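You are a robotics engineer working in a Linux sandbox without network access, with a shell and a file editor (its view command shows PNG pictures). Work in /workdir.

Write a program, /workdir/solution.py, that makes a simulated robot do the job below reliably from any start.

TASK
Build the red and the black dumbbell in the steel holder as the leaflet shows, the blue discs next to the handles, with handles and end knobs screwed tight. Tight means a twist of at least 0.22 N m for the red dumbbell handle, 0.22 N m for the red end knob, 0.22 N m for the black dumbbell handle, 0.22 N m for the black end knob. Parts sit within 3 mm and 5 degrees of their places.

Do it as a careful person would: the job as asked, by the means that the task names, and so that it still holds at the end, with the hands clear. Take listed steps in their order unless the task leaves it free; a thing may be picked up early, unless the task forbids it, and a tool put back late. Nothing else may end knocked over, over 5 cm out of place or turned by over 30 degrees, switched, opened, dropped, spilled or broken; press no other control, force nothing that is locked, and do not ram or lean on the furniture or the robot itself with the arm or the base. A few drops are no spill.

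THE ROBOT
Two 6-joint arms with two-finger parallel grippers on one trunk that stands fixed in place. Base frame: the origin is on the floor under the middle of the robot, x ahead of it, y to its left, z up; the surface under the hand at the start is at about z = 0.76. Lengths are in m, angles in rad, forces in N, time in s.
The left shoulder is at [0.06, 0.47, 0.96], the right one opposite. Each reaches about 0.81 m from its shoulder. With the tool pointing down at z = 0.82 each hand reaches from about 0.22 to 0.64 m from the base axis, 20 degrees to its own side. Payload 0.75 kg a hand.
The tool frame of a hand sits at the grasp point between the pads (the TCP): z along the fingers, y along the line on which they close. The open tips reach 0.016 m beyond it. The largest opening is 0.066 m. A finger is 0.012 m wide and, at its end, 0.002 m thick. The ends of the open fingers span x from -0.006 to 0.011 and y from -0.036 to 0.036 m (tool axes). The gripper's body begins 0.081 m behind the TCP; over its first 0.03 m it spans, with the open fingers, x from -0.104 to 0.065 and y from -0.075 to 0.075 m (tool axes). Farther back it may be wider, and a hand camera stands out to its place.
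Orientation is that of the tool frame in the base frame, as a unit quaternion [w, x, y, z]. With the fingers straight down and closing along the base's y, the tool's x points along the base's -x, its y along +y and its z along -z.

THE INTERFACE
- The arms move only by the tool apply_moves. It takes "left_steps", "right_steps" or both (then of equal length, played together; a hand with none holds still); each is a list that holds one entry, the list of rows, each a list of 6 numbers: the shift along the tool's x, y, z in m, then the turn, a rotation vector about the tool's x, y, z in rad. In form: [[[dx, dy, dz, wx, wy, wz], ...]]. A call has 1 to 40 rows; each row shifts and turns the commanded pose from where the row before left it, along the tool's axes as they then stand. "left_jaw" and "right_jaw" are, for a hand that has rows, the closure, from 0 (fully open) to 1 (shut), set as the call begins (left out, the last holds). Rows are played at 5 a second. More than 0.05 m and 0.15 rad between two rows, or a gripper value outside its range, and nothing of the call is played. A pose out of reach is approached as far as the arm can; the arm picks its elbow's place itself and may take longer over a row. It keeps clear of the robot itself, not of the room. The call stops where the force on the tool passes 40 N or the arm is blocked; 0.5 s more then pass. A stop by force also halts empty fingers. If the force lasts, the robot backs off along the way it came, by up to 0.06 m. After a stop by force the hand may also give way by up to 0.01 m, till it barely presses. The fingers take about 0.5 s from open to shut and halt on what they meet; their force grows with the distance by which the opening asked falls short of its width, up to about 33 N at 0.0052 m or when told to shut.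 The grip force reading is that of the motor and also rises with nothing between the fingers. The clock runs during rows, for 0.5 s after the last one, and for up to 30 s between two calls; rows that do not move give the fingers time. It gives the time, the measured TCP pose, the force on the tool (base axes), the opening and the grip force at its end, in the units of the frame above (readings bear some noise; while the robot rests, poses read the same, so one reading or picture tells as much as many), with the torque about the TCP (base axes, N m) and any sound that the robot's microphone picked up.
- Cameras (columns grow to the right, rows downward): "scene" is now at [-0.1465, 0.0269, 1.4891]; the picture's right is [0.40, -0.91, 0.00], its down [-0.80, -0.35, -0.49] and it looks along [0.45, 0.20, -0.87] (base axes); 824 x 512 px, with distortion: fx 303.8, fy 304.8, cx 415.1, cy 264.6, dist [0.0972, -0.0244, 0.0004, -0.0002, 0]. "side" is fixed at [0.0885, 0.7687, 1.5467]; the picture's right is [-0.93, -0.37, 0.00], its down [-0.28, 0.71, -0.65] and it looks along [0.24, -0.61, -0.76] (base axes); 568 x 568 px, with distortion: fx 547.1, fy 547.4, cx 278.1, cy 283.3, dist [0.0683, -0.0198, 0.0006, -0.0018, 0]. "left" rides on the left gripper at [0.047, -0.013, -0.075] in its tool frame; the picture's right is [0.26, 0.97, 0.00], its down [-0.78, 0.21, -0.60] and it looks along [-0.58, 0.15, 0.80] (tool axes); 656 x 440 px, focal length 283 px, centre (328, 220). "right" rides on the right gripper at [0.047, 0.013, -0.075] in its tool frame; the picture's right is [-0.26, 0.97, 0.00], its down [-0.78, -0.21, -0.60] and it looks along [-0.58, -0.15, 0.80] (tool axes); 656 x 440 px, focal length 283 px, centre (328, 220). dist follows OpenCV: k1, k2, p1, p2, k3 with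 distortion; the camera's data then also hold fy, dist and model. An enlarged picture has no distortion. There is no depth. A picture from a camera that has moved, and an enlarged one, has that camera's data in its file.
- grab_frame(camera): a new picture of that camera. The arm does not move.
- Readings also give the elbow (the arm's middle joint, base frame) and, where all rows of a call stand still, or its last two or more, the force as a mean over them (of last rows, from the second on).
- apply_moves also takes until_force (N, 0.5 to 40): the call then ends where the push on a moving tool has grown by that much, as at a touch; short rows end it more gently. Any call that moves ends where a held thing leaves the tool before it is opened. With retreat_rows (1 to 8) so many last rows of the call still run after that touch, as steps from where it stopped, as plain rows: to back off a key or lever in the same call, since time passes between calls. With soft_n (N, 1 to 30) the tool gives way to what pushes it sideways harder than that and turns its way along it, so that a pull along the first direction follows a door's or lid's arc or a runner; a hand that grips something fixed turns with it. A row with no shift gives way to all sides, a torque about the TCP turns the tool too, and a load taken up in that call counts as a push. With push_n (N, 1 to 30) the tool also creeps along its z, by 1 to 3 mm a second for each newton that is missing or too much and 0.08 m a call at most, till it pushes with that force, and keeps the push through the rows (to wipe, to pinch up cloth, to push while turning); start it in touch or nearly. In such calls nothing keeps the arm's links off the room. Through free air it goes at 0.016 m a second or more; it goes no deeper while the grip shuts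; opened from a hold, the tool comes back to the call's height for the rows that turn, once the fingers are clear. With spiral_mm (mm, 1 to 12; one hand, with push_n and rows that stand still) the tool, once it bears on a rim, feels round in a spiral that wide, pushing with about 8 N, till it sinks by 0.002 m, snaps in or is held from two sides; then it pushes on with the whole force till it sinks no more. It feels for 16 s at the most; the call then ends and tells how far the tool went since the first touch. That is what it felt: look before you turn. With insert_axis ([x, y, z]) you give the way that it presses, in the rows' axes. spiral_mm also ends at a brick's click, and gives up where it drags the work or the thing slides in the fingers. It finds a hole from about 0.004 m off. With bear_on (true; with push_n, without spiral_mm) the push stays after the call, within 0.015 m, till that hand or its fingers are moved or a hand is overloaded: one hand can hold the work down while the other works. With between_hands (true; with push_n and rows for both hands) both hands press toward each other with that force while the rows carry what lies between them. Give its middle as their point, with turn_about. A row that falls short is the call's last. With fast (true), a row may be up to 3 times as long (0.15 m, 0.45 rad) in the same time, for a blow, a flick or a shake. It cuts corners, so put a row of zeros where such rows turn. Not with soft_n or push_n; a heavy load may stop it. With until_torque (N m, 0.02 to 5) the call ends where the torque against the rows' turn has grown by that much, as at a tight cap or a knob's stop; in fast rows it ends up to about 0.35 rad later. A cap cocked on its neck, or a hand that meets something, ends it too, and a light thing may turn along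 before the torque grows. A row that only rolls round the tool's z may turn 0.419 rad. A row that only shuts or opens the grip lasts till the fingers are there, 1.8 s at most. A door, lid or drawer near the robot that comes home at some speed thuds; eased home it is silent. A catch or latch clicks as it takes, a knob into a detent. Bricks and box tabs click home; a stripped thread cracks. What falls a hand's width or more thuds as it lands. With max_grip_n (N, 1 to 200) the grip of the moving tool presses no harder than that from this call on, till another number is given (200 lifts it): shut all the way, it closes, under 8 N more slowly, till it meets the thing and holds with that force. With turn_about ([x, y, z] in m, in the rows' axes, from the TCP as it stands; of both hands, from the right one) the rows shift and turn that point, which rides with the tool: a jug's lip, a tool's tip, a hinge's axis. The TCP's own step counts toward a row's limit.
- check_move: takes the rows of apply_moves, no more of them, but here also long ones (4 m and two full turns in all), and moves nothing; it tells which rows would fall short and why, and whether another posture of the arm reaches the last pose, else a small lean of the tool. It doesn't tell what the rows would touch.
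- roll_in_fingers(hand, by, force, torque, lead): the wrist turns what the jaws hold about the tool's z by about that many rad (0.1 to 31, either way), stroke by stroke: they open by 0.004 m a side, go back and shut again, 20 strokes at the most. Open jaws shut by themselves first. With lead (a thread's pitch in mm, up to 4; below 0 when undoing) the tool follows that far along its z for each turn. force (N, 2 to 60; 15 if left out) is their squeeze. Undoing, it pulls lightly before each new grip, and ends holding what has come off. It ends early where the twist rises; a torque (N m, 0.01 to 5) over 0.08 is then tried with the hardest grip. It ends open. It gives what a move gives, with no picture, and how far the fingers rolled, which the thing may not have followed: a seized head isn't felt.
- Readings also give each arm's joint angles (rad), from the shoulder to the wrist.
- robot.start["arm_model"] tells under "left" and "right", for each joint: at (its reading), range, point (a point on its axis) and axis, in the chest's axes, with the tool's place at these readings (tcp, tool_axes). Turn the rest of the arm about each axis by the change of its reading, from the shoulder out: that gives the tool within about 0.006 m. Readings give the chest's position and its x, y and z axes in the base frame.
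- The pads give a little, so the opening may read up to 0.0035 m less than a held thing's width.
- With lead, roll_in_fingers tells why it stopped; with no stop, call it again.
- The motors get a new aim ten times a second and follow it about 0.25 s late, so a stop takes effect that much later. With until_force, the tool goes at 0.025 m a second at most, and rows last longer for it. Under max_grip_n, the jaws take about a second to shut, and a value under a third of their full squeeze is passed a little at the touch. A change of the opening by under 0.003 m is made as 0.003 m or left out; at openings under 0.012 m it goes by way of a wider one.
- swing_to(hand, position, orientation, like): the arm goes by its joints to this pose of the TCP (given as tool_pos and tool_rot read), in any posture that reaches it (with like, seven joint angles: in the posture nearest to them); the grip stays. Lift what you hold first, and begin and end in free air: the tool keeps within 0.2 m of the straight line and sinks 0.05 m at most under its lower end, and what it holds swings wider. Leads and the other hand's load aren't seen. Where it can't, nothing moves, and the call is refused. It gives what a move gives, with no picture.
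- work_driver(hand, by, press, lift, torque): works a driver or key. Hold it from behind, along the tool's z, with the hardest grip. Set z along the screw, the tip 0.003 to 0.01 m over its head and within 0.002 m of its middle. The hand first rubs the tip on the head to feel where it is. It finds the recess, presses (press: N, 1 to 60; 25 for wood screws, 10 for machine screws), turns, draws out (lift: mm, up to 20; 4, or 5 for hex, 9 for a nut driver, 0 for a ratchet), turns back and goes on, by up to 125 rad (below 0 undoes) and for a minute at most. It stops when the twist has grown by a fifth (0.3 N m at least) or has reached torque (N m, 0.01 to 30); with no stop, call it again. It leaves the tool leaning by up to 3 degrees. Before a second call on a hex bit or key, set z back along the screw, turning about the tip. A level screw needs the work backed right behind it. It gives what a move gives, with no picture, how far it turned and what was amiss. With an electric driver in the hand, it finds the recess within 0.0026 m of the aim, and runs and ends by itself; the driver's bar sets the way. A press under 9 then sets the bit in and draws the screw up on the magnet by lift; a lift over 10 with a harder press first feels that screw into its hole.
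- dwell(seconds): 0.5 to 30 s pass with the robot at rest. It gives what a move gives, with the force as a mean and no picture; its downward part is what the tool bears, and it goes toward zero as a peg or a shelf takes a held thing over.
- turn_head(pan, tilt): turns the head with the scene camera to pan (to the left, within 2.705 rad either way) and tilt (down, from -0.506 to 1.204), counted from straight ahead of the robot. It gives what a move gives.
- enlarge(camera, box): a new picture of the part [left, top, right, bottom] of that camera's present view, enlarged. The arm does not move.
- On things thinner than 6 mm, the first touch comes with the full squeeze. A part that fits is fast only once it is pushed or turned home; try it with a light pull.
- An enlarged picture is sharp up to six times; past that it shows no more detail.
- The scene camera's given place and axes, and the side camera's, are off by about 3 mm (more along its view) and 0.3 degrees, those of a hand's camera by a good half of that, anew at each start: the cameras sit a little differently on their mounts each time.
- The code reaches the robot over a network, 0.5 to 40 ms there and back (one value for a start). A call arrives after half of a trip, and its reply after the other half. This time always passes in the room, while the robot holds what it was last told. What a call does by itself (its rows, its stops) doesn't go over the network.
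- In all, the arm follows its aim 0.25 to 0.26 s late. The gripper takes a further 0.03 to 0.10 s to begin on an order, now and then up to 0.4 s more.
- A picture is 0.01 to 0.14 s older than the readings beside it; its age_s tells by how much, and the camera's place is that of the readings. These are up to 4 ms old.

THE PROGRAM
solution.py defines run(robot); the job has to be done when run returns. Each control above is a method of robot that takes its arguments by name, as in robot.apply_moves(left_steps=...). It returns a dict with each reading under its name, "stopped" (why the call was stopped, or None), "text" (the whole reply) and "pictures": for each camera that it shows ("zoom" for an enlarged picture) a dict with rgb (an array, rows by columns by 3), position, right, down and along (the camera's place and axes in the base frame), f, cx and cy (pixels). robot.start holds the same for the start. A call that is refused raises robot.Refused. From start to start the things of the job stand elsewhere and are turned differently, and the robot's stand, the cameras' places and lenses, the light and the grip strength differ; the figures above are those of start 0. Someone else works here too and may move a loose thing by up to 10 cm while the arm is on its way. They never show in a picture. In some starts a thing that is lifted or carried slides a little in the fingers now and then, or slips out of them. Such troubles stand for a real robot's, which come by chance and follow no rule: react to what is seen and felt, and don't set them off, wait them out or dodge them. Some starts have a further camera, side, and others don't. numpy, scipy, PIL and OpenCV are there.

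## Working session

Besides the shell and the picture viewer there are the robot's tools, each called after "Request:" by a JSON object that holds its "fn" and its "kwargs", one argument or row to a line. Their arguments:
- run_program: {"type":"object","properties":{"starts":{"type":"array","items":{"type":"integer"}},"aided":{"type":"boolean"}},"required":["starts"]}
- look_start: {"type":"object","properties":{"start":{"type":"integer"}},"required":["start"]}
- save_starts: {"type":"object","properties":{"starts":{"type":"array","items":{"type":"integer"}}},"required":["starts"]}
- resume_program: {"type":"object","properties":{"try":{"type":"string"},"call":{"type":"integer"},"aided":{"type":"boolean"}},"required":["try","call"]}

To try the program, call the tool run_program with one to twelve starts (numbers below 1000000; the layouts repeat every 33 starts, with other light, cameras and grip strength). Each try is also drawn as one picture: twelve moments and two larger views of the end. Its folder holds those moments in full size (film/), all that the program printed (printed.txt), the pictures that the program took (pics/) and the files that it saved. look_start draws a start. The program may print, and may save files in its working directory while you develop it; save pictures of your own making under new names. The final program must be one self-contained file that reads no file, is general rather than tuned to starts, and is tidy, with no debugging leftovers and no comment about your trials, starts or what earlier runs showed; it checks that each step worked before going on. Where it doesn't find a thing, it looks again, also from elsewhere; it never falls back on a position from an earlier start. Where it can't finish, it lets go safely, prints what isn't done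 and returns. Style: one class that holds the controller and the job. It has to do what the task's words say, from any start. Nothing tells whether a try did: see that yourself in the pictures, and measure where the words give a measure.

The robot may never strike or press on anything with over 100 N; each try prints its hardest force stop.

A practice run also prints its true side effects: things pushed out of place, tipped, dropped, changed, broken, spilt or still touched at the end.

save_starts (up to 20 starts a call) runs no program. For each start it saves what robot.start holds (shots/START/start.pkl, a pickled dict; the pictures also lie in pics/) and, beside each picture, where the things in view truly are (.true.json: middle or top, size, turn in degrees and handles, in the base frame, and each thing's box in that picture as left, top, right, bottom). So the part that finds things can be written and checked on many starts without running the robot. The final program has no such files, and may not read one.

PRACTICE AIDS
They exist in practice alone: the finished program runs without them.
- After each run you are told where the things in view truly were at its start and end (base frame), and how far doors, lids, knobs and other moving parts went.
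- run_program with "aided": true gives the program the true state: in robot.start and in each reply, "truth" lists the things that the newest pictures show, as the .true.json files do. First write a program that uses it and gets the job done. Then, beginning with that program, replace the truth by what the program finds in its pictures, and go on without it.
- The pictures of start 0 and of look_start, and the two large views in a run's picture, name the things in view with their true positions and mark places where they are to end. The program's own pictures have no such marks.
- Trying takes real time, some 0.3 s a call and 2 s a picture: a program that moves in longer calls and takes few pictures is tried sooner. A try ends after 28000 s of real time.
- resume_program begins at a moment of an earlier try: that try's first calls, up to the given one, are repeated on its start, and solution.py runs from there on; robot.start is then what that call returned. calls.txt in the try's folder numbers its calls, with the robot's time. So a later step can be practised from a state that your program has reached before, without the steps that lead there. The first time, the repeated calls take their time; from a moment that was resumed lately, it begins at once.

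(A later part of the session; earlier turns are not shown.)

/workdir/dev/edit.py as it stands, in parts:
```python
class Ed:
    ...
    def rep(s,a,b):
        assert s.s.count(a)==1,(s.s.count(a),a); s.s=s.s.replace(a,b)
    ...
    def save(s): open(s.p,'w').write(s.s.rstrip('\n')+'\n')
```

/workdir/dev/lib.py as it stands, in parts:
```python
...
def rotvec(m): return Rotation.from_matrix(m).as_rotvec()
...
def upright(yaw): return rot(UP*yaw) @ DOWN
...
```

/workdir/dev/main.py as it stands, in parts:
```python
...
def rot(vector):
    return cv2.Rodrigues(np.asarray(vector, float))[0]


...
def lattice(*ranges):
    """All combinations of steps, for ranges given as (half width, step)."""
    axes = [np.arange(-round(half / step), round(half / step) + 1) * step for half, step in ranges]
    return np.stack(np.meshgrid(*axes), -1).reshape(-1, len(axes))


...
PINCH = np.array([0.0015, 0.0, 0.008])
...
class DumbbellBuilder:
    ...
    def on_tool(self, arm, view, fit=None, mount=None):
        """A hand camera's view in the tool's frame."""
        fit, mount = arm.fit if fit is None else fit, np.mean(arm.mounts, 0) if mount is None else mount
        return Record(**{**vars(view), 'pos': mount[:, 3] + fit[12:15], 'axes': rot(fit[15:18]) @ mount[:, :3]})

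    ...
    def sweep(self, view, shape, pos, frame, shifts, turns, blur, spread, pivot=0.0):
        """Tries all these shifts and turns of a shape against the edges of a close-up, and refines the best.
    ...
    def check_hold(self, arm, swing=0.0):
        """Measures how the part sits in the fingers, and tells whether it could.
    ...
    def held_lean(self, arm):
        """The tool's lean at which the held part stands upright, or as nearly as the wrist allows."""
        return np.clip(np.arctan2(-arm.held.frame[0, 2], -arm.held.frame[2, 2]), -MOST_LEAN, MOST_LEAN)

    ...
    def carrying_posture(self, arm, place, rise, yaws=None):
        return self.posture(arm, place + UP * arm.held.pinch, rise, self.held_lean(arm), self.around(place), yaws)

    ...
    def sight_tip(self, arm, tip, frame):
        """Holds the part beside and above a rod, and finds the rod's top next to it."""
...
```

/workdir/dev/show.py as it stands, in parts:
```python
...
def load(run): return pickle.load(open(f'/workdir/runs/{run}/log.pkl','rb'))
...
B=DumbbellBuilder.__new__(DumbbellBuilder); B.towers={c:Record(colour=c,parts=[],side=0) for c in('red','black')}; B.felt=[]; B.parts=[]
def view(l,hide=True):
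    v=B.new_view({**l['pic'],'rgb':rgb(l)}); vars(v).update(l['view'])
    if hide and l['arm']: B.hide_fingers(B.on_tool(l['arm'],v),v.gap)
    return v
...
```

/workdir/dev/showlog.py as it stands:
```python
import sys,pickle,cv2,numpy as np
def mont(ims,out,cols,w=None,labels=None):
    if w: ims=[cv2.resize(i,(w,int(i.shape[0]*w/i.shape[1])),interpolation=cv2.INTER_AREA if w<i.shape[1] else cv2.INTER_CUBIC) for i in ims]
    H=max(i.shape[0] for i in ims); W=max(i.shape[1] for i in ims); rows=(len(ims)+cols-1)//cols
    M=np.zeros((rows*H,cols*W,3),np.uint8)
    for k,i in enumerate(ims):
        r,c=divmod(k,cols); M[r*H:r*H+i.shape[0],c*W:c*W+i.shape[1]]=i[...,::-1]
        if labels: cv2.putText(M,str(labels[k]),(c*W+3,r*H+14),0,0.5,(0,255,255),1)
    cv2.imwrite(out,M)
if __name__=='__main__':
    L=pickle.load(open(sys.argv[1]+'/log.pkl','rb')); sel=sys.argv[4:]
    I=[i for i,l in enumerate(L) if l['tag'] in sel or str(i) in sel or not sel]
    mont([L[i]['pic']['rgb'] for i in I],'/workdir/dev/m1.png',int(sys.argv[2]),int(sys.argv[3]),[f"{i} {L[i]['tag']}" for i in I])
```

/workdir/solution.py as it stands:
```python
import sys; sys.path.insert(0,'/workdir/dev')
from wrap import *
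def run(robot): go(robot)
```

View /workdir/dev/m2.png

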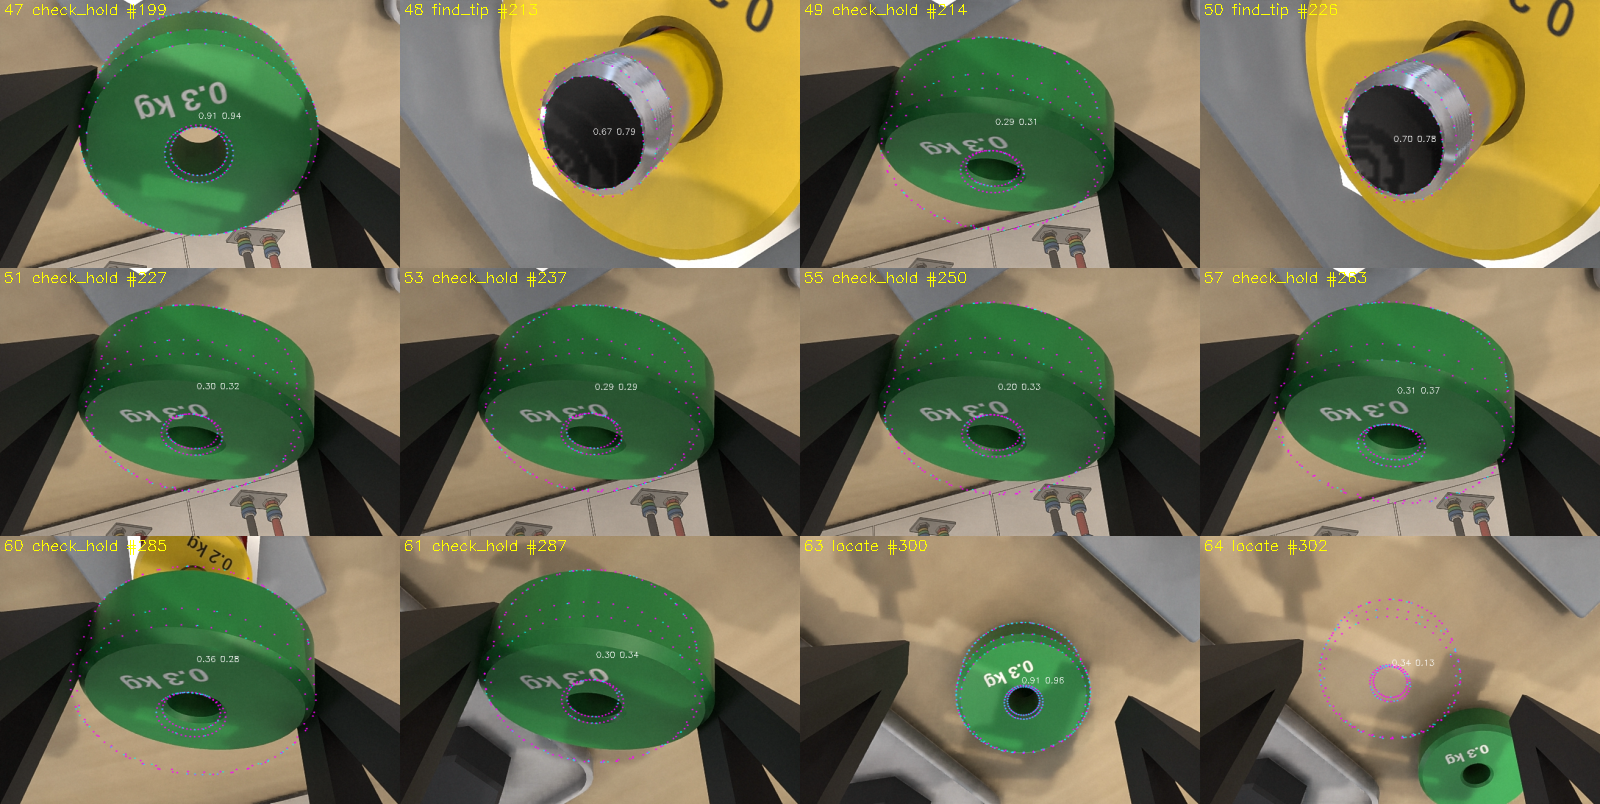

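View /workdir/dev/m1.png

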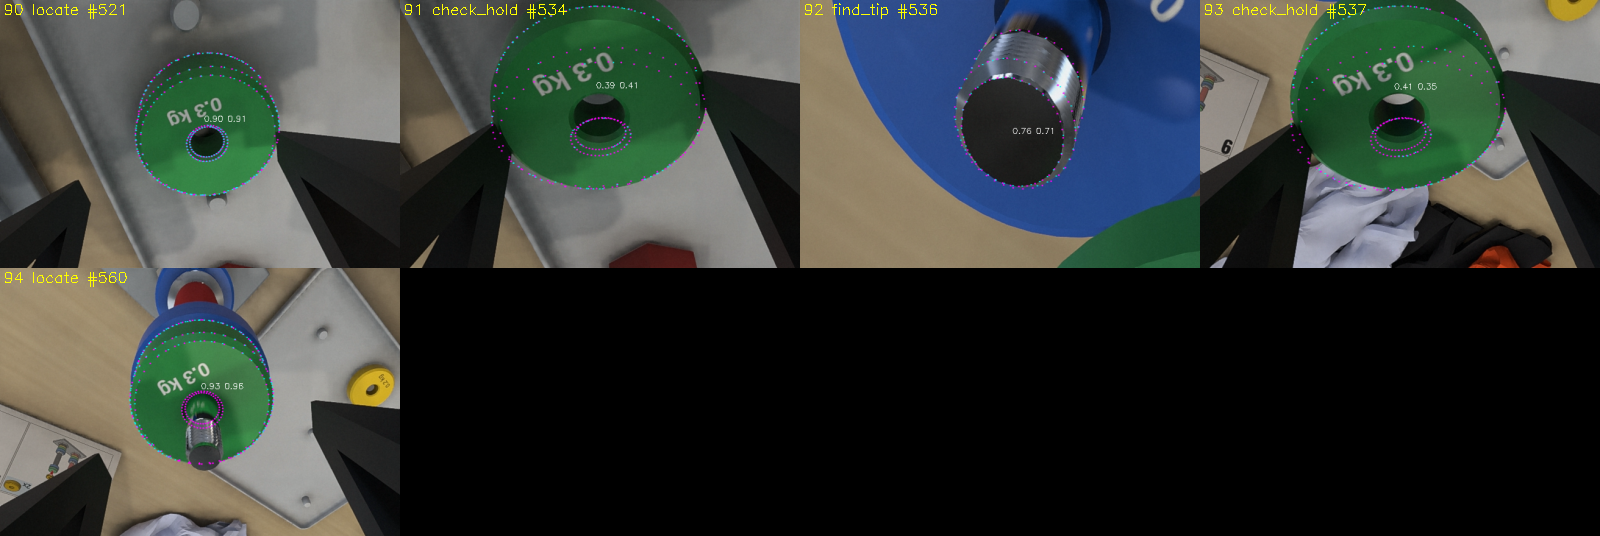

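```bash
cd /workdir; cat dev/t11.py; cat dev/edit.py; nproc; ls runs/*/log.pkl | wc -l; grep -c "hold False" runs/*/dev.txt | grep -v ":0"
```

```text
import sys,copy,time; sys.path.insert(0,'/workdir/dev')
from show import *
def recheck(l,swing=0.):
    arm=copy.deepcopy(l['arm']); v=view(l); B.close_up=lambda *a:v; B.pose=lambda *a:l['pose']
    sc=[]; sw=DumbbellBuilder.sweep
    def f(*a): r=sw(B,*a); sc.append(r.score); return r
    B.sweep=f; p0,m0=arm.held.pos,arm.held.frame; t=time.time(); ok=B.check_hold(arm,swing); h=arm.held
    print(l['n'],h.part.kind,ok,np.array(sc),(h.pos-p0)*1000,np.degrees(rotvec(h.frame@m0.T)),'pinch %.3f'%h.pinch,'%.1fs'%(time.time()-t)); return arm
if __name__=='__main__':
    L=load(sys.argv[1])['log']
    for i in map(int,sys.argv[2:]): recheck(L[i])
class Ed:
    def __init__(s,p='/workdir/dev/main.py'): s.p=p; s.s=open(p).read()
    def rep(s,a,b):
        assert s.s.count(a)==1,(s.s.count(a),a); s.s=s.s.replace(a,b)
    def cut(s,start,end,new):
        assert s.s.count(start)==1,(s.s.count(start),start)
        i=s.s.index(start); j=s.s.index(end,i) if end else len(s.s); s.s=s.s[:i]+new+s.s[j:]
    def method(s,name,new):
        import re
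        i=s.s.index('    def %s('%name); m=re.search(r'\n\n(    def |    # ---|\ndef )',s.s[i:]); j=i+m.start()+2 if m else len(s.s)
        s.s=s.s[:i]+(new.strip('\n')+'\n\n' if new else '')+s.s[j:]
    def save(s): open(s.p,'w').write(s.s.rstrip('\n')+'\n')
2
91
runs/031_start16/dev.txt:3
runs/031_start7/dev.txt:1
runs/032_start51/dev.txt:1
runs/033_start40/dev.txt:2
runs/033_start48/dev.txt:3
runs/033_start55/dev.txt:3
runs/039_start40/dev.txt:1
runs/040_start103/dev.txt:1
runs/040_start104/dev.txt:2
runs/040_start110/dev.txt:2
runs/040_start116/dev.txt:8
```

```bash
cd /workdir; grep "hold False" runs/03[1-9]*/dev.txt | cut -c1-170
cat > dev/t13.py <<'E'
import sys,copy,time; sys.path.insert(0,'/workdir/dev')
from show import *
def wide(l):
    arm=copy.deepcopy(l['arm']); held=arm.held; shape=held.part.shape; view=B.on_tool(arm,view_(l))
    middle = held.pos + held.frame[:, 2] * shape.shoulder / 2
    sight = (middle - view.pos) * [1, 0, 1] / (middle - view.pos)[2]
    t=time.time()
    shifts = lattice((0.012, 0.0007), (0.0005, 0.0005), (0.016, 0.002)) @ [[1, 0, 0], [0, 1, 0], sight]
    turns=[rotvec(rot([0,a,0])) for a in np.arange(-.8,.81,.05)]
    f=B.sweep(view,shape,held.pos,held.frame,shifts,turns,0.0003,np.array([0.002, 0.0005, 0.002, 0.01, 0.05, 0]),held.pinch)
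    print(l['n'],held.part.kind,'%.2f'%f.score,(f.pos-held.pos)*1000,np.degrees(rotvec(f.frame@held.frame.T)),'pinch at',((PINCH-f.pos)@f.frame)*1000,'%.1fs'%(time.time()-t))
view_=view
for run,I in (('040_start104',(120,122)),('040_start110',(91,93)),('040_start116',(49,51,61)),('040_start103',(65,))):
    L=load(run)['log']
    for i in I: wide(L[i])
E
python3 dev/t13.py
```

```text
runs/031_start16/dev.txt:    hold False 0.50 [ 19.47  -2.39 182.65] d [0. 0. 0.] [0. 0. 0.] err None tilt 44.8 None p 109
runs/031_start16/dev.txt:    hold False 0.10 [ 19.47  -2.39 182.65] d [0. 0. 0.] [0. 0. 0.] err None tilt 44.8 None p 110
runs/031_start16/dev.txt:    hold False 0.52 [ 19.47  -2.39 182.65] d [0. 0. 0.] [0. 0. 0.] err None tilt 1.2 None p 111
runs/031_start7/dev.txt:    hold False 0.54 [ 1.54  0.02 17.35] d [0. 0. 0.] [0. 0. 0.] err [-7.33 -0.43  0.49] tilt 0.9 20 p 106
runs/032_start51/dev.txt:    hold False 0.19 [ 0.51 -0.04 17.7 ] d [0. 0. 0.] [0. 0. 0.] err None tilt 0.1 None p 50
runs/033_start40/dev.txt:    hold False 0.30 [  3.55  -0.37 148.33] d [0. 0. 0.] [0. 0. 0.] err None tilt 0.4 None p 80
runs/033_start40/dev.txt:    hold False 0.04 [  3.55  -0.37 148.33] d [0. 0. 0.] [0. 0. 0.] err None tilt 1.5 None p 81
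runs/033_start48/dev.txt:    hold False 0.16 [-109.33    0.3   105.02] d [0. 0. 0.] [0. 0. 0.] err None tilt 47.1 None p 95
runs/033_start48/dev.txt:    hold False 0.09 [-109.33    0.3   105.02] d [0. 0. 0.] [0. 0. 0.] err None tilt 47.1 None p 96
runs/033_start48/dev.txt:    hold False 0.07 [-109.33    0.3   105.02] d [0. 0. 0.] [0. 0. 0.] err None tilt 10.1 None p 97
runs/033_start55/dev.txt:    hold False 0.28 [-105.55    0.16  103.25] d [0. 0. 0.] [0. 0. 0.] err None tilt 47.0 None p 87
runs/033_start55/dev.txt:    hold False 0.05 [-105.55    0.16  103.25] d [0. 0. 0.] [0. 0. 0.] err None tilt 47.0 None p 88
runs/033_start55/dev.txt:    hold False 0.07 [-105.55    0.16  103.25] d [0. 0. 0.] [0. 0. 0.] err None tilt 9.1 None p 89
runs/039_start40/dev.txt:    hold False 0.50 [ 1.65 -0.31 83.44] d [0. 0. 0.] [0. 0. 0.] err None tilt 0.6 None p 27
733 knob 0.84 [ 2.69 -0.22 17.11] [ 0.26 -0.21  0.  ] pinch at [-0.01  4.82 28.46] 1.0s
736 knob 0.83 [ 2.68 -0.19 17.03] [ 0.15 -0.33  0.  ] pinch at [-0.04  4.88 28.37] 1.0s
534 green 0.90 [ 2.54 -0.3  13.79] [-0.44 -0.36 -0.  ] pinch at [ 1.49  0.45 24.14] 1.3s
537 green 0.89 [ 2.55 -0.31 13.79] [-0.38 -0.34 -0.  ] pinch at [ 1.49  0.44 24.14] 1.3s
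214 green 0.92 [ 3.63 -0.02 -2.43] [ 0.33 30.56  0.09] pinch at [-1.49  0.09  7.88] 1.3s
227 green 0.92 [ 3.64 -0.03 -2.45] [ 0.33 30.43  0.09] pinch at [-1.45  0.09  7.88] 1.2s
287 green 0.91 [ 3.48  0.03 -2.41] [ 0.19 28.51  0.05] pinch at [-1.36  0.03  7.87] 1.2s
319 blue 0.94 [ 3.43  0.05 -1.78] [-0.21 21.03 -0.04] pinch at [-0.71 -0.38 11.52] 1.4s
```

```bash
cd /workdir; awk '/^#207/,/^#2[5-9]/' runs/040_start113/dev.txt | cut -c1-160 | head -30; python3 dev/show.py 040_start113 4 400 51 52 53 54
```

```text
#207 t=440 5 black green
   pick right green disc of the black dumbbell lean 0 roll 0 cost 0.0
    locate green disc of the black dumbbell True 0.90 moved [-0.47 -0.71 -0.13] err [-3.02 -3.98 -0.38] tilt 0 0 p 49
     align 2 [ 0.05 -0.07 -0.4 ] [0.02 0.28 0.29]
     plumb -19 lag -0.1 [0.47 0.38]
     plumb 35 lag -1.3 [ 0.07 -0.69]
    gap 0.0536
    hold True 0.90 [ 2.4  -0.   17.72] d [0.21 0.03 0.02] [0.12 0.13 0.  ] err [-2.93 -4.02  0.49] tilt 0.6 0 p 50
    hold True 0.91 [ 2.4   0.   17.71] d [ 0.    0.   -0.01] [ 0.03 -0.02 -0.  ] err [-3.66 -3.57  0.2 ] tilt 0.4 1 p 51
     align 1 [-0.06  0.29  0.16] [ 0.01  0.06 -0.13]
     plumb -13 lag 1.3 [0.31 0.54]
     plumb 35 lag -8.1 [-1.03 -2.61]
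   set_down green disc of the black dumbbell [282.44 -30.07 784.  ]
   pick left green disc of the black dumbbell lean 0 roll 0 cost 0.0
    locate green disc of the black dumbbell True 0.90 moved [ 0.75 -1.45 -0.84] err [-2.81 -5.51 -1.09] tilt 0 0 p 52
     align 4 [-0.35 -0.92 -0.5 ] [0.22 0.15 0.04]
     plumb -19 lag 2.3 [ 0.05 -0.05]
     plumb -5 lag 0.7 [0.61 0.81]
Trouble: the left hand did not get hold of the green disc of the black dumbbell.
   let_go 238 p 53
   review holder moved [0. 0. 0.] p 53
#243 t=521 5 black green
   pick left green disc of the black dumbbell lean 0 roll 0 cost 0.0
    locate green disc of the black dumbbell True 0.91 moved [0.55 0.38 0.2 ] err [-3.27 -5.13 -0.89] tilt 0 0 p 54
     align 2 [-0.    0.5  -0.48] [ 0.25 -0.01  0.03]
     plumb -19 lag 0.9 [-0.04  0.16]
     plumb 35 lag -9.0 [-1.19  1.63]
    gap 0.0536
    hold True 0.89 [ 0.61  0.24 18.83] d [-0.36  0.23 -0.  ] [ 0.07  0.22 -0.  ] err [-3.06 -5.52 -0.75] tilt 1.5 1 p 55
    tip 0.73 [-0.03 -0.44  0.  ] p 56
```

View /workdir/dev/m1.png

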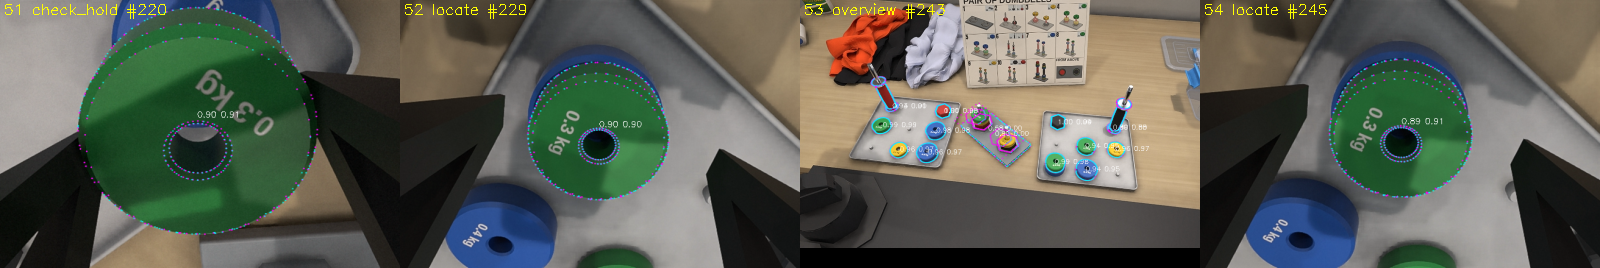

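```bash
cd /workdir; cat > /tmp/e.py <<'E'
import sys; sys.path.insert(0,'/workdir/dev')
from edit import Ed
e=Ed()
e.rep('''        The part may have slid, a long one as far as its rod goes, or swung by up to `swing` about them."""''',
      '''        The part may have slid, a long one as far as its rod goes, and swung about them; `swing` widens the search for that."""''')
e.rep('''        slides, fits = np.arange(0, shape.height - held.pinch + 0.01, 0.015) if held.pinch > 0.02 else [], []
        for scope, sway, slide in [(1, 2, 0), (3, 6, 0), *((3, 12, slide) for slide in slides)]:
''','''        slides, fits = np.arange(0, shape.height - held.pinch + 0.01, 0.015), []
        widest = [(3, 12, slide) for slide in slides] if held.pinch > 0.04 else [(5, 0.8 / step, 0)]
        for scope, sway, slide in [(1, 2, 0), (3, 6, 0), *widest]:
''')
e.rep('''        yaw = self.carrying_posture(arm, seat, rise + 0.012).yaw
        for offset in ((0, 0), (0, 0), (1, 0), (-1, 0), (0, 1), (0, -1), (0, 0)):
            tip = self.sight_tip(arm, tip, self.upright(arm, yaw))
            self.check_hold(arm)
''','''        yaw, lean = self.carrying_posture(arm, seat, rise + 0.012).yaw, self.held_lean(arm)
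        for offset in ((0, 0), (0, 0), (1, 0), (-1, 0), (0, 1), (0, -1), (0, 0)):
            tip = self.sight_tip(arm, tip, self.upright(arm, yaw))
            self.check_hold(arm)
            if abs(self.held_lean(arm) - lean) > 0.25:
                raise RuntimeError(f'the {part.name} has swung in the fingers')
''')
e.save()
E
python3 /tmp/e.py; python3 dev/t11.py 040_start104 120 122 117; python3 dev/t11.py 040_start110 91 93; python3 dev/t11.py 040_start116 49 51 61; python3 dev/t11.py 040_start103 65; python3 dev/t11.py 031_start7 106;  python3 dev/t11.py 032_start51 50; python3 dev/t11.py 033_start40 80; python3 dev/t11.py 039_start40 27
```

```text
733 knob True [0.39 0.45 0.67] [ 3.48  0.03 16.4 ] [-0.54  5.83 -0.03] pinch 0.028 3.7s
736 knob True [0.37 0.39 0.67] [ 3.61  0.12 16.  ] [-0.6   6.49 -0.04] pinch 0.028 3.6s
707 knob True [0.87] [ 0.25  0.22 -0.28] [-0.12  0.09 -0.  ] pinch 0.009 0.1s
534 green True [0.26 0.44 0.9 ] [ 2.54 -0.3  13.79] [-0.43 -0.35  0.01] pinch 0.024 4.5s
537 green True [0.26 0.28 0.89] [ 2.55 -0.31 13.78] [-0.37 -0.33 -0.  ] pinch 0.024 4.2s
214 green True [0.27 0.35 0.92] [ 3.63 -0.02 -2.42] [ 0.35 30.56  0.09] pinch 0.008 4.1s
227 green True [0.23 0.38 0.92] [ 3.64 -0.03 -2.44] [ 0.33 30.43  0.09] pinch 0.008 3.9s
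287 green True [0.28 0.41 0.91] [ 3.48  0.03 -2.41] [ 0.19 28.51  0.05] pinch 0.008 3.1s
319 blue True [0.32 0.52 0.94] [ 3.44  0.05 -1.79] [-0.21 21.03 -0.04] pinch 0.012 3.2s
425 green True [0.32 0.62 0.88] [ 2.18 -0.02 -0.56] [ 1.24 20.5   0.23] pinch 0.009 3.6s
230 green False [0.12 0.21 0.27] [0. 0. 0.] [0. 0. 0.] pinch 0.010 3.5s
442 handle True [0.17 0.31 0.31 0.73 0.76] [-1.46  0.95 36.86] [-0.46  0.01  0.  ] pinch 0.177 2.9s
83 end True [0.39 0.81] [ 1.55  1.35 16.71] [-1.03  0.6   1.23] pinch 0.092 2.3s
```

```bash
cd /workdir; cat > /tmp/e.py <<'E'
import sys; sys.path.insert(0,'/workdir/dev')
from edit import Ed
e=Ed()
e.rep('''        slides, fits = np.arange(0, shape.height - held.pinch + 0.01, 0.015), []
        widest = [(3, 12, slide) for slide in slides] if held.pinch > 0.04 else [(5, 0.8 / step, 0)]
        for scope, sway, slide in [(1, 2, 0), (3, 6, 0), *widest]:
''','''        slides, fits = np.arange(0, shape.height - held.pinch + 0.012, 0.013), []
        for scope, sway, slide in [(1, 2, 0), (3, 6, 0), *((3, 18, slide) for slide in slides)]:
''')
e.rep('''        The part may have slid, a long one as far as its rod goes, and swung about them; `swing` widens the search for that."""''',
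      '''        The part may have slid as far as its top and swung about the fingers; `swing` widens the search for that."""''')
e.save()
E
python3 /tmp/e.py; python3 dev/t11.py 040_start104 120 122 117; python3 dev/t11.py 040_start110 91 93; python3 dev/t11.py 040_start116 49 51 61; python3 dev/t11.py 040_start103 65; python3 dev/t11.py 031_start7 106;  python3 dev/t11.py 032_start51 50; python3 dev/t11.py 033_start40 80 81; python3 dev/t11.py 039_start40 27; python3 dev/t11.py 033_start48 95 96 97;  python3 dev/t11.py 031_start16 109 110 111; grep -n -B8 -A8 "hold False" runs/032_start51/dev.txt | cut -c1-150
```

```text
733 knob True [0.39 0.45 0.52 0.84] [ 2.69 -0.24 17.12] [ 0.3 -0.2 -0. ] pinch 0.028 2.2s
736 knob True [0.37 0.39 0.45 0.83] [ 2.68 -0.18 17.02] [ 0.12 -0.32 -0.  ] pinch 0.028 2.2s
707 knob True [0.87] [ 0.25  0.22 -0.28] [-0.12  0.09 -0.  ] pinch 0.009 0.1s
534 green True [0.26 0.44 0.37 0.89] [ 2.53 -0.3  13.8 ] [-0.42 -0.37 -0.  ] pinch 0.024 3.1s
537 green True [0.26 0.28 0.36 0.89] [ 2.56 -0.31 13.78] [-0.37 -0.32 -0.  ] pinch 0.024 3.2s
214 green True [0.27 0.35 0.92] [ 3.63 -0.02 -2.42] [ 0.35 30.56  0.09] pinch 0.008 2.0s
227 green True [0.23 0.38 0.92] [ 3.64 -0.03 -2.44] [ 0.33 30.43  0.09] pinch 0.008 1.8s
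287 green True [0.28 0.41 0.91] [ 3.48  0.03 -2.41] [ 0.19 28.51  0.05] pinch 0.008 2.0s
319 blue True [0.32 0.52 0.94] [ 3.44  0.05 -1.79] [-0.21 21.03 -0.04] pinch 0.012 2.0s
425 green True [0.32 0.62 0.88] [ 2.18 -0.02 -0.56] [ 1.24 20.5   0.23] pinch 0.009 1.7s
230 green False [0.12 0.21 0.24 0.27] [0. 0. 0.] [0. 0. 0.] pinch 0.010 2.7s
442 handle True [0.17 0.31 0.31 0.73 0.77] [-1.57  0.89 36.81] [-0.43 -0.04  0.  ] pinch 0.177 3.6s
444 handle False [-0.    0.03  0.19  0.24  0.21  0.14  0.04] [0. 0. 0.] [0. 0. 0.] pinch 0.140 6.0s
83 end True [0.39 0.81] [ 1.55  1.35 16.71] [-1.03  0.6   1.23] pinch 0.092 2.9s
493 handle False [0.09 0.14 0.14 0.11 0.12 0.13 0.08] [0. 0. 0.] [0. 0. 0.] pinch 0.145 7.1s
494 handle False [0.02 0.09 0.09 0.09 0.1  0.08 0.07] [0. 0. 0.] [0. 0. 0.] pinch 0.145 7.5s
496 handle False [0.02 0.07 0.06 0.05 0.08 0.07 0.09] [0. 0. 0.] [0. 0. 0.] pinch 0.145 6.1s
491 handle False [0.16 0.19 0.19 0.18 0.16] [0. 0. 0.] [0. 0. 0.] pinch 0.175 4.8s
492 handle False [0.09 0.14 0.14 0.08 0.11] [0. 0. 0.] [0. 0. 0.] pinch 0.175 5.6s
494 handle False [0.36 0.55 0.55 0.57 0.28] [0. 0. 0.] [0. 0. 0.] pinch 0.175 5.5s
101-    locate green disc of the red dumbbell True 0.90 moved [ 0.34  0.22 -0.52] err [-1.35 -0.05 -0.27] tilt 0 0 p 48
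102-#219 t=469 5 black green
103-   pick right green disc of the black dumbbell lean 0 roll 0 cost 0.0
104-    locate green disc of the black dumbbell True 0.92 moved [ 0.45  0.79 -0.61] err [-1.67  0.88 -0.86] tilt 0 0 p 49
105-     align 2 [-0.5   0.45 -0.27] [-0.13  0.15  0.32]
106-     plumb -19 lag -0.0 [-0.61 -0.4 ]
107-     plumb 35 lag 0.3 [0.89 0.33]
108-    gap 0.0541
109:    hold False 0.19 [ 0.51 -0.04 17.7 ] d [0. 0. 0.] [0. 0. 0.] err None tilt 0.1 None p 50
110-   >> 231 ['stopped in row 1 (right hand): the held thing left the tool; the commanded pose is now the measured one']
111-Trouble: the green disc of the black dumbbell slipped out of the right hand.
112-   let_go 231 p 51
113-   review holder moved [0. 0. 0.] p 51
114-#236 t=504 5 black green
115-ERROR 236 ['red'].parts)+len(s.towers['black'].parts),tower.colour,part.kind); return super().mount(part,tower)
116-                                                                                                   ~~~~~~~~~~~~~^^^^^^^^^^^^
117-  File "/workdir/dev/main.py", line 1460, in mount
```

```bash
cd /workdir; cp dev/main.py dev/main_v7.py; cp solution.py dev/wrapper_solution.py; cp dev/main.py solution.py; python3 -m pyflakes solution.py 2>&1 | head; python3 -c "import solution"
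```

```text
python3.13: No module named pyflakes
```

Request:
{"fn": "run_program", "kwargs": {
  "starts": [200,201]
}}

```text
start 200: the program ran to its end; ended at 2408 s after 961 calls; force stops 0; side effects: none; picture: runs/041_start200/film.png
truly, at the start (base frame, m): steel dumbbell holder middle [0.393, 0.188, 0.77], turned -19.0 degrees; red dumbbell end middle [0.441, 0.43, 0.809], turned -94.0 degrees; small weight disc middle [0.288, 0.529, 0.771], turned -94.0 degrees; middle weight disc middle [0.365, -0.115, 0.773], turned -90.0 degrees; large weight disc middle [0.355, 0.348, 0.774], turned -94.0 degrees; large weight disc middle [0.285, -0.027, 0.774], turned -90.0 degrees; middle weight disc middle [0.285, -0.203, 0.773], turned -90.0 degrees; small weight disc middle [0.282, 0.441, 0.771], turned -94.0 degrees; black dumbbell end middle [0.451, -0.138, 0.809], turned -1.0 degrees; small weight disc middle [0.365, -0.203, 0.771], turned -90.0 degrees; middle weight disc middle [0.362, 0.435, 0.773], turned -94.0 degrees; large weight disc middle [0.276, 0.353, 0.774], turned -94.0 degrees; large weight disc middle [0.285, -0.115, 0.774], turned -90.0 degrees; middle weight disc middle [0.368, 0.523, 0.773], turned -94.0 degrees; small weight disc middle [0.365, -0.027, 0.771], turned -90.0 degrees; red dumbbell handle middle [0.448, 0.517, 0.86], turned -94.0 degrees
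truly, at the end (base frame, m): steel dumbbell holder middle [0.393, 0.188, 0.77], turned -19.0 degrees; red dumbbell end middle [0.338, 0.207, 0.817], turned -22.0 degrees; small weight disc middle [0.338, 0.206, 0.801], turned -155.0 degrees; middle weight disc middle [0.448, 0.169, 1.0], turned -112.0 degrees; large weight disc middle [0.338, 0.207, 0.837], turned -119.0 degrees; large weight disc middle [0.448, 0.17, 0.981], turned -63.0 degrees; middle weight disc middle [0.447, 0.169, 0.818], turned -51.0 degrees; small weight disc middle [0.338, 0.207, 1.016], turned -130.0 degrees; black dumbbell end middle [0.447, 0.17, 0.817], turned -22.0 degrees; small weight disc middle [0.448, 0.17, 1.016], turned -109.0 degrees; middle weight disc middle [0.337, 0.207, 0.818], turned -101.0 degrees; large weight disc middle [0.338, 0.208, 0.981], turned -120.0 degrees; large weight disc middle [0.447, 0.169, 0.837], turned -63.0 degrees; middle weight disc middle [0.338, 0.207, 1.0], turned -147.0 degrees; small weight disc middle [0.448, 0.17, 0.801], turned -88.0 degrees; red dumbbell handle middle [0.338, 0.207, 0.943], turned -162.0 degrees
Both dumbbells are built, with handles and knobs tight.

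start 201: the program ran to its end; ended at 2463 s after 987 calls; force stops 0; side effects: none; picture: runs/041_start201/film.png
truly, at the start (base frame, m): steel dumbbell holder middle [0.438, 0.164, 0.77], turned 40.0 degrees; red dumbbell end middle [0.494, 0.459, 0.809], turned -93.0 degrees; small weight disc middle [0.339, 0.555, 0.771], turned -93.0 degrees; middle weight disc middle [0.415, -0.115, 0.773], turned -90.0 degrees; large weight disc middle [0.41, 0.375, 0.774], turned -93.0 degrees; large weight disc middle [0.335, -0.027, 0.774], turned -90.0 degrees; middle weight disc middle [0.335, -0.203, 0.773], turned -90.0 degrees; small weight disc middle [0.334, 0.467, 0.771], turned -93.0 degrees; black dumbbell end middle [0.495, -0.115, 0.809], turned -90.0 degrees; small weight disc middle [0.415, -0.203, 0.771], turned -90.0 degrees; middle weight disc middle [0.414, 0.463, 0.773], turned -93.0 degrees; large weight disc middle [0.33, 0.379, 0.774], turned -93.0 degrees; large weight disc middle [0.335, -0.115, 0.774], turned -90.0 degrees; middle weight disc middle [0.419, 0.551, 0.773], turned -93.0 degrees; small weight disc middle [0.415, -0.027, 0.771], turned -90.0 degrees; red dumbbell handle middle [0.499, 0.547, 0.86], turned -93.0 degrees
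truly, at the end (base frame, m): steel dumbbell holder middle [0.438, 0.164, 0.77], turned 40.0 degrees; red dumbbell end middle [0.483, 0.201, 0.817], turned -23.0 degrees; small weight disc middle [0.483, 0.201, 0.801], turned -145.0 degrees; middle weight disc middle [0.393, 0.127, 1.0], turned -145.0 degrees; large weight disc middle [0.483, 0.202, 0.837], turned -112.0 degrees; large weight disc middle [0.393, 0.127, 0.981], turned -75.0 degrees; middle weight disc middle [0.394, 0.127, 0.818], turned -69.0 degrees; small weight disc middle [0.483, 0.202, 1.016], turned -124.0 degrees; black dumbbell end middle [0.394, 0.127, 0.817], turned -83.0 degrees; small weight disc middle [0.393, 0.127, 1.016], turned -122.0 degrees; middle weight disc middle [0.482, 0.201, 0.818], turned -96.0 degrees; large weight disc middle [0.483, 0.202, 0.981], turned -107.0 degrees; large weight disc middle [0.394, 0.127, 0.837], turned -73.0 degrees; middle weight disc middle [0.482, 0.202, 1.0], turned -138.0 degrees; small weight disc middle [0.394, 0.127, 0.801], turned -100.0 degrees; red dumbbell handle middle [0.483, 0.201, 0.943], turned -150.0 degrees
Both dumbbells are built, with handles and knobs tight.
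```

View /workdir/runs/041_start200/film.png

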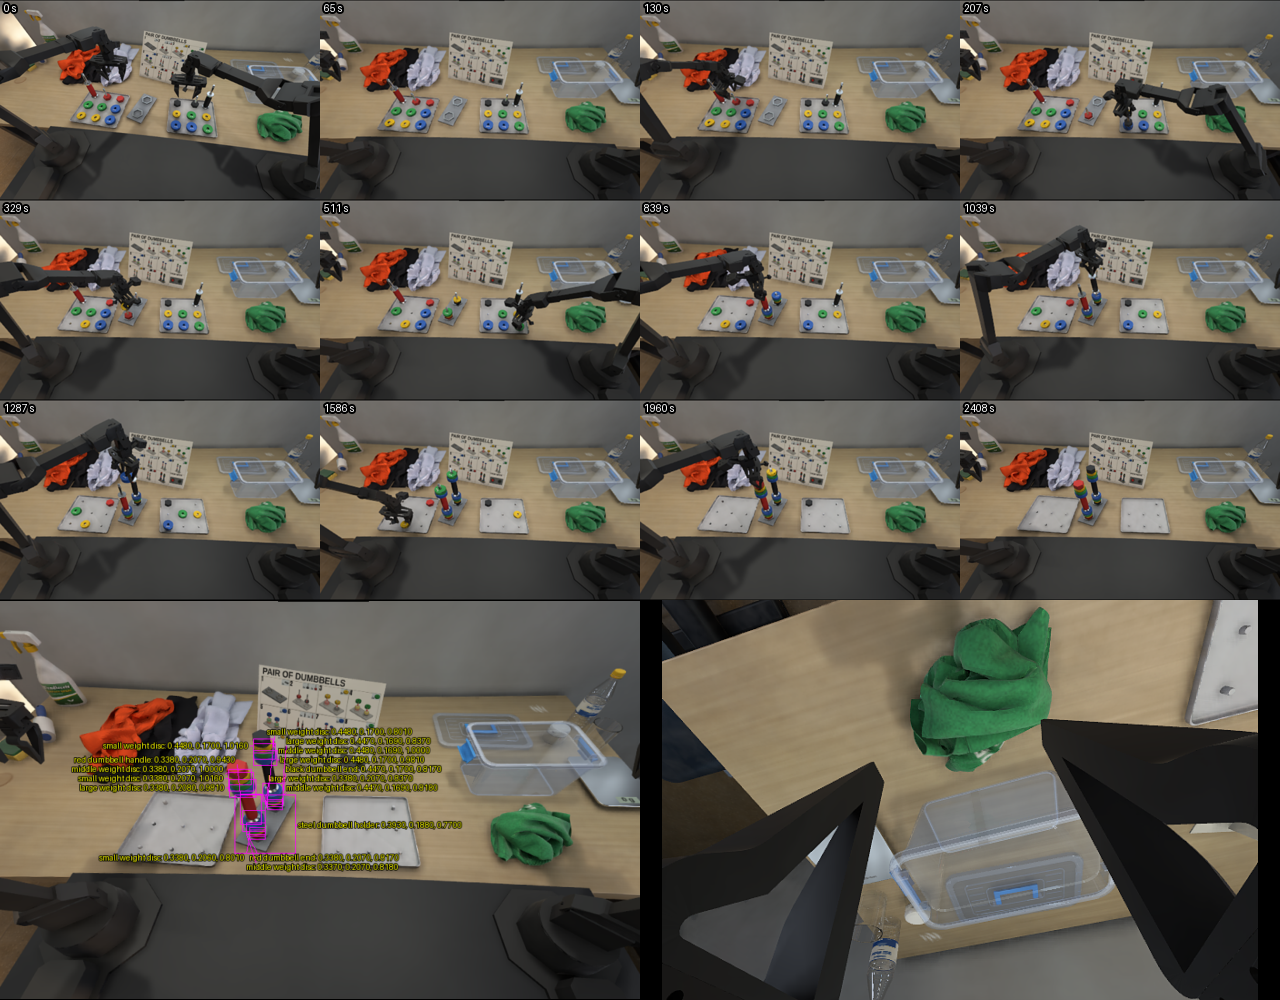

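```bash
cd /workdir; ls runs/041_start200 runs/041_start200/film; ls runs/041_start200/pics | tail -5; tail -12 runs/041_start200/calls.txt | cut -c1-250; du -sh runs/041_start200; df -h /workdir | tail -1
```

```text
runs/041_start200:
calls.txt
film
film.png
pics
printed.txt
solution.py

runs/041_start200/film:
00_0s.png
01_65s.png
02_130s.png
03_207s.png
04_329s.png
05_511s.png
06_839s.png
07_1039s.png
08_1287s.png
09_1586s.png
10_1960s.png
11_2408s.png
941_zoom.png
942_zoom.json
942_zoom.png
955_zoom.json
955_zoom.png
950 2383.7 s apply_moves
951 2389.7 s apply_moves
952 2390.8 s apply_moves
953 2393.5 s apply_moves
954 2396.7 s apply_moves
955 2397.8 s apply_moves
956 2399.1 s apply_moves
957 2400.2 s apply_moves
958 2402.5 s apply_moves
959 2403.9 s apply_moves
960 2403.9 s enlarge
961 2408.4 s apply_moves
58M	runs/041_start200
/dev/vda        252G  3.7G   78G   5% /
```

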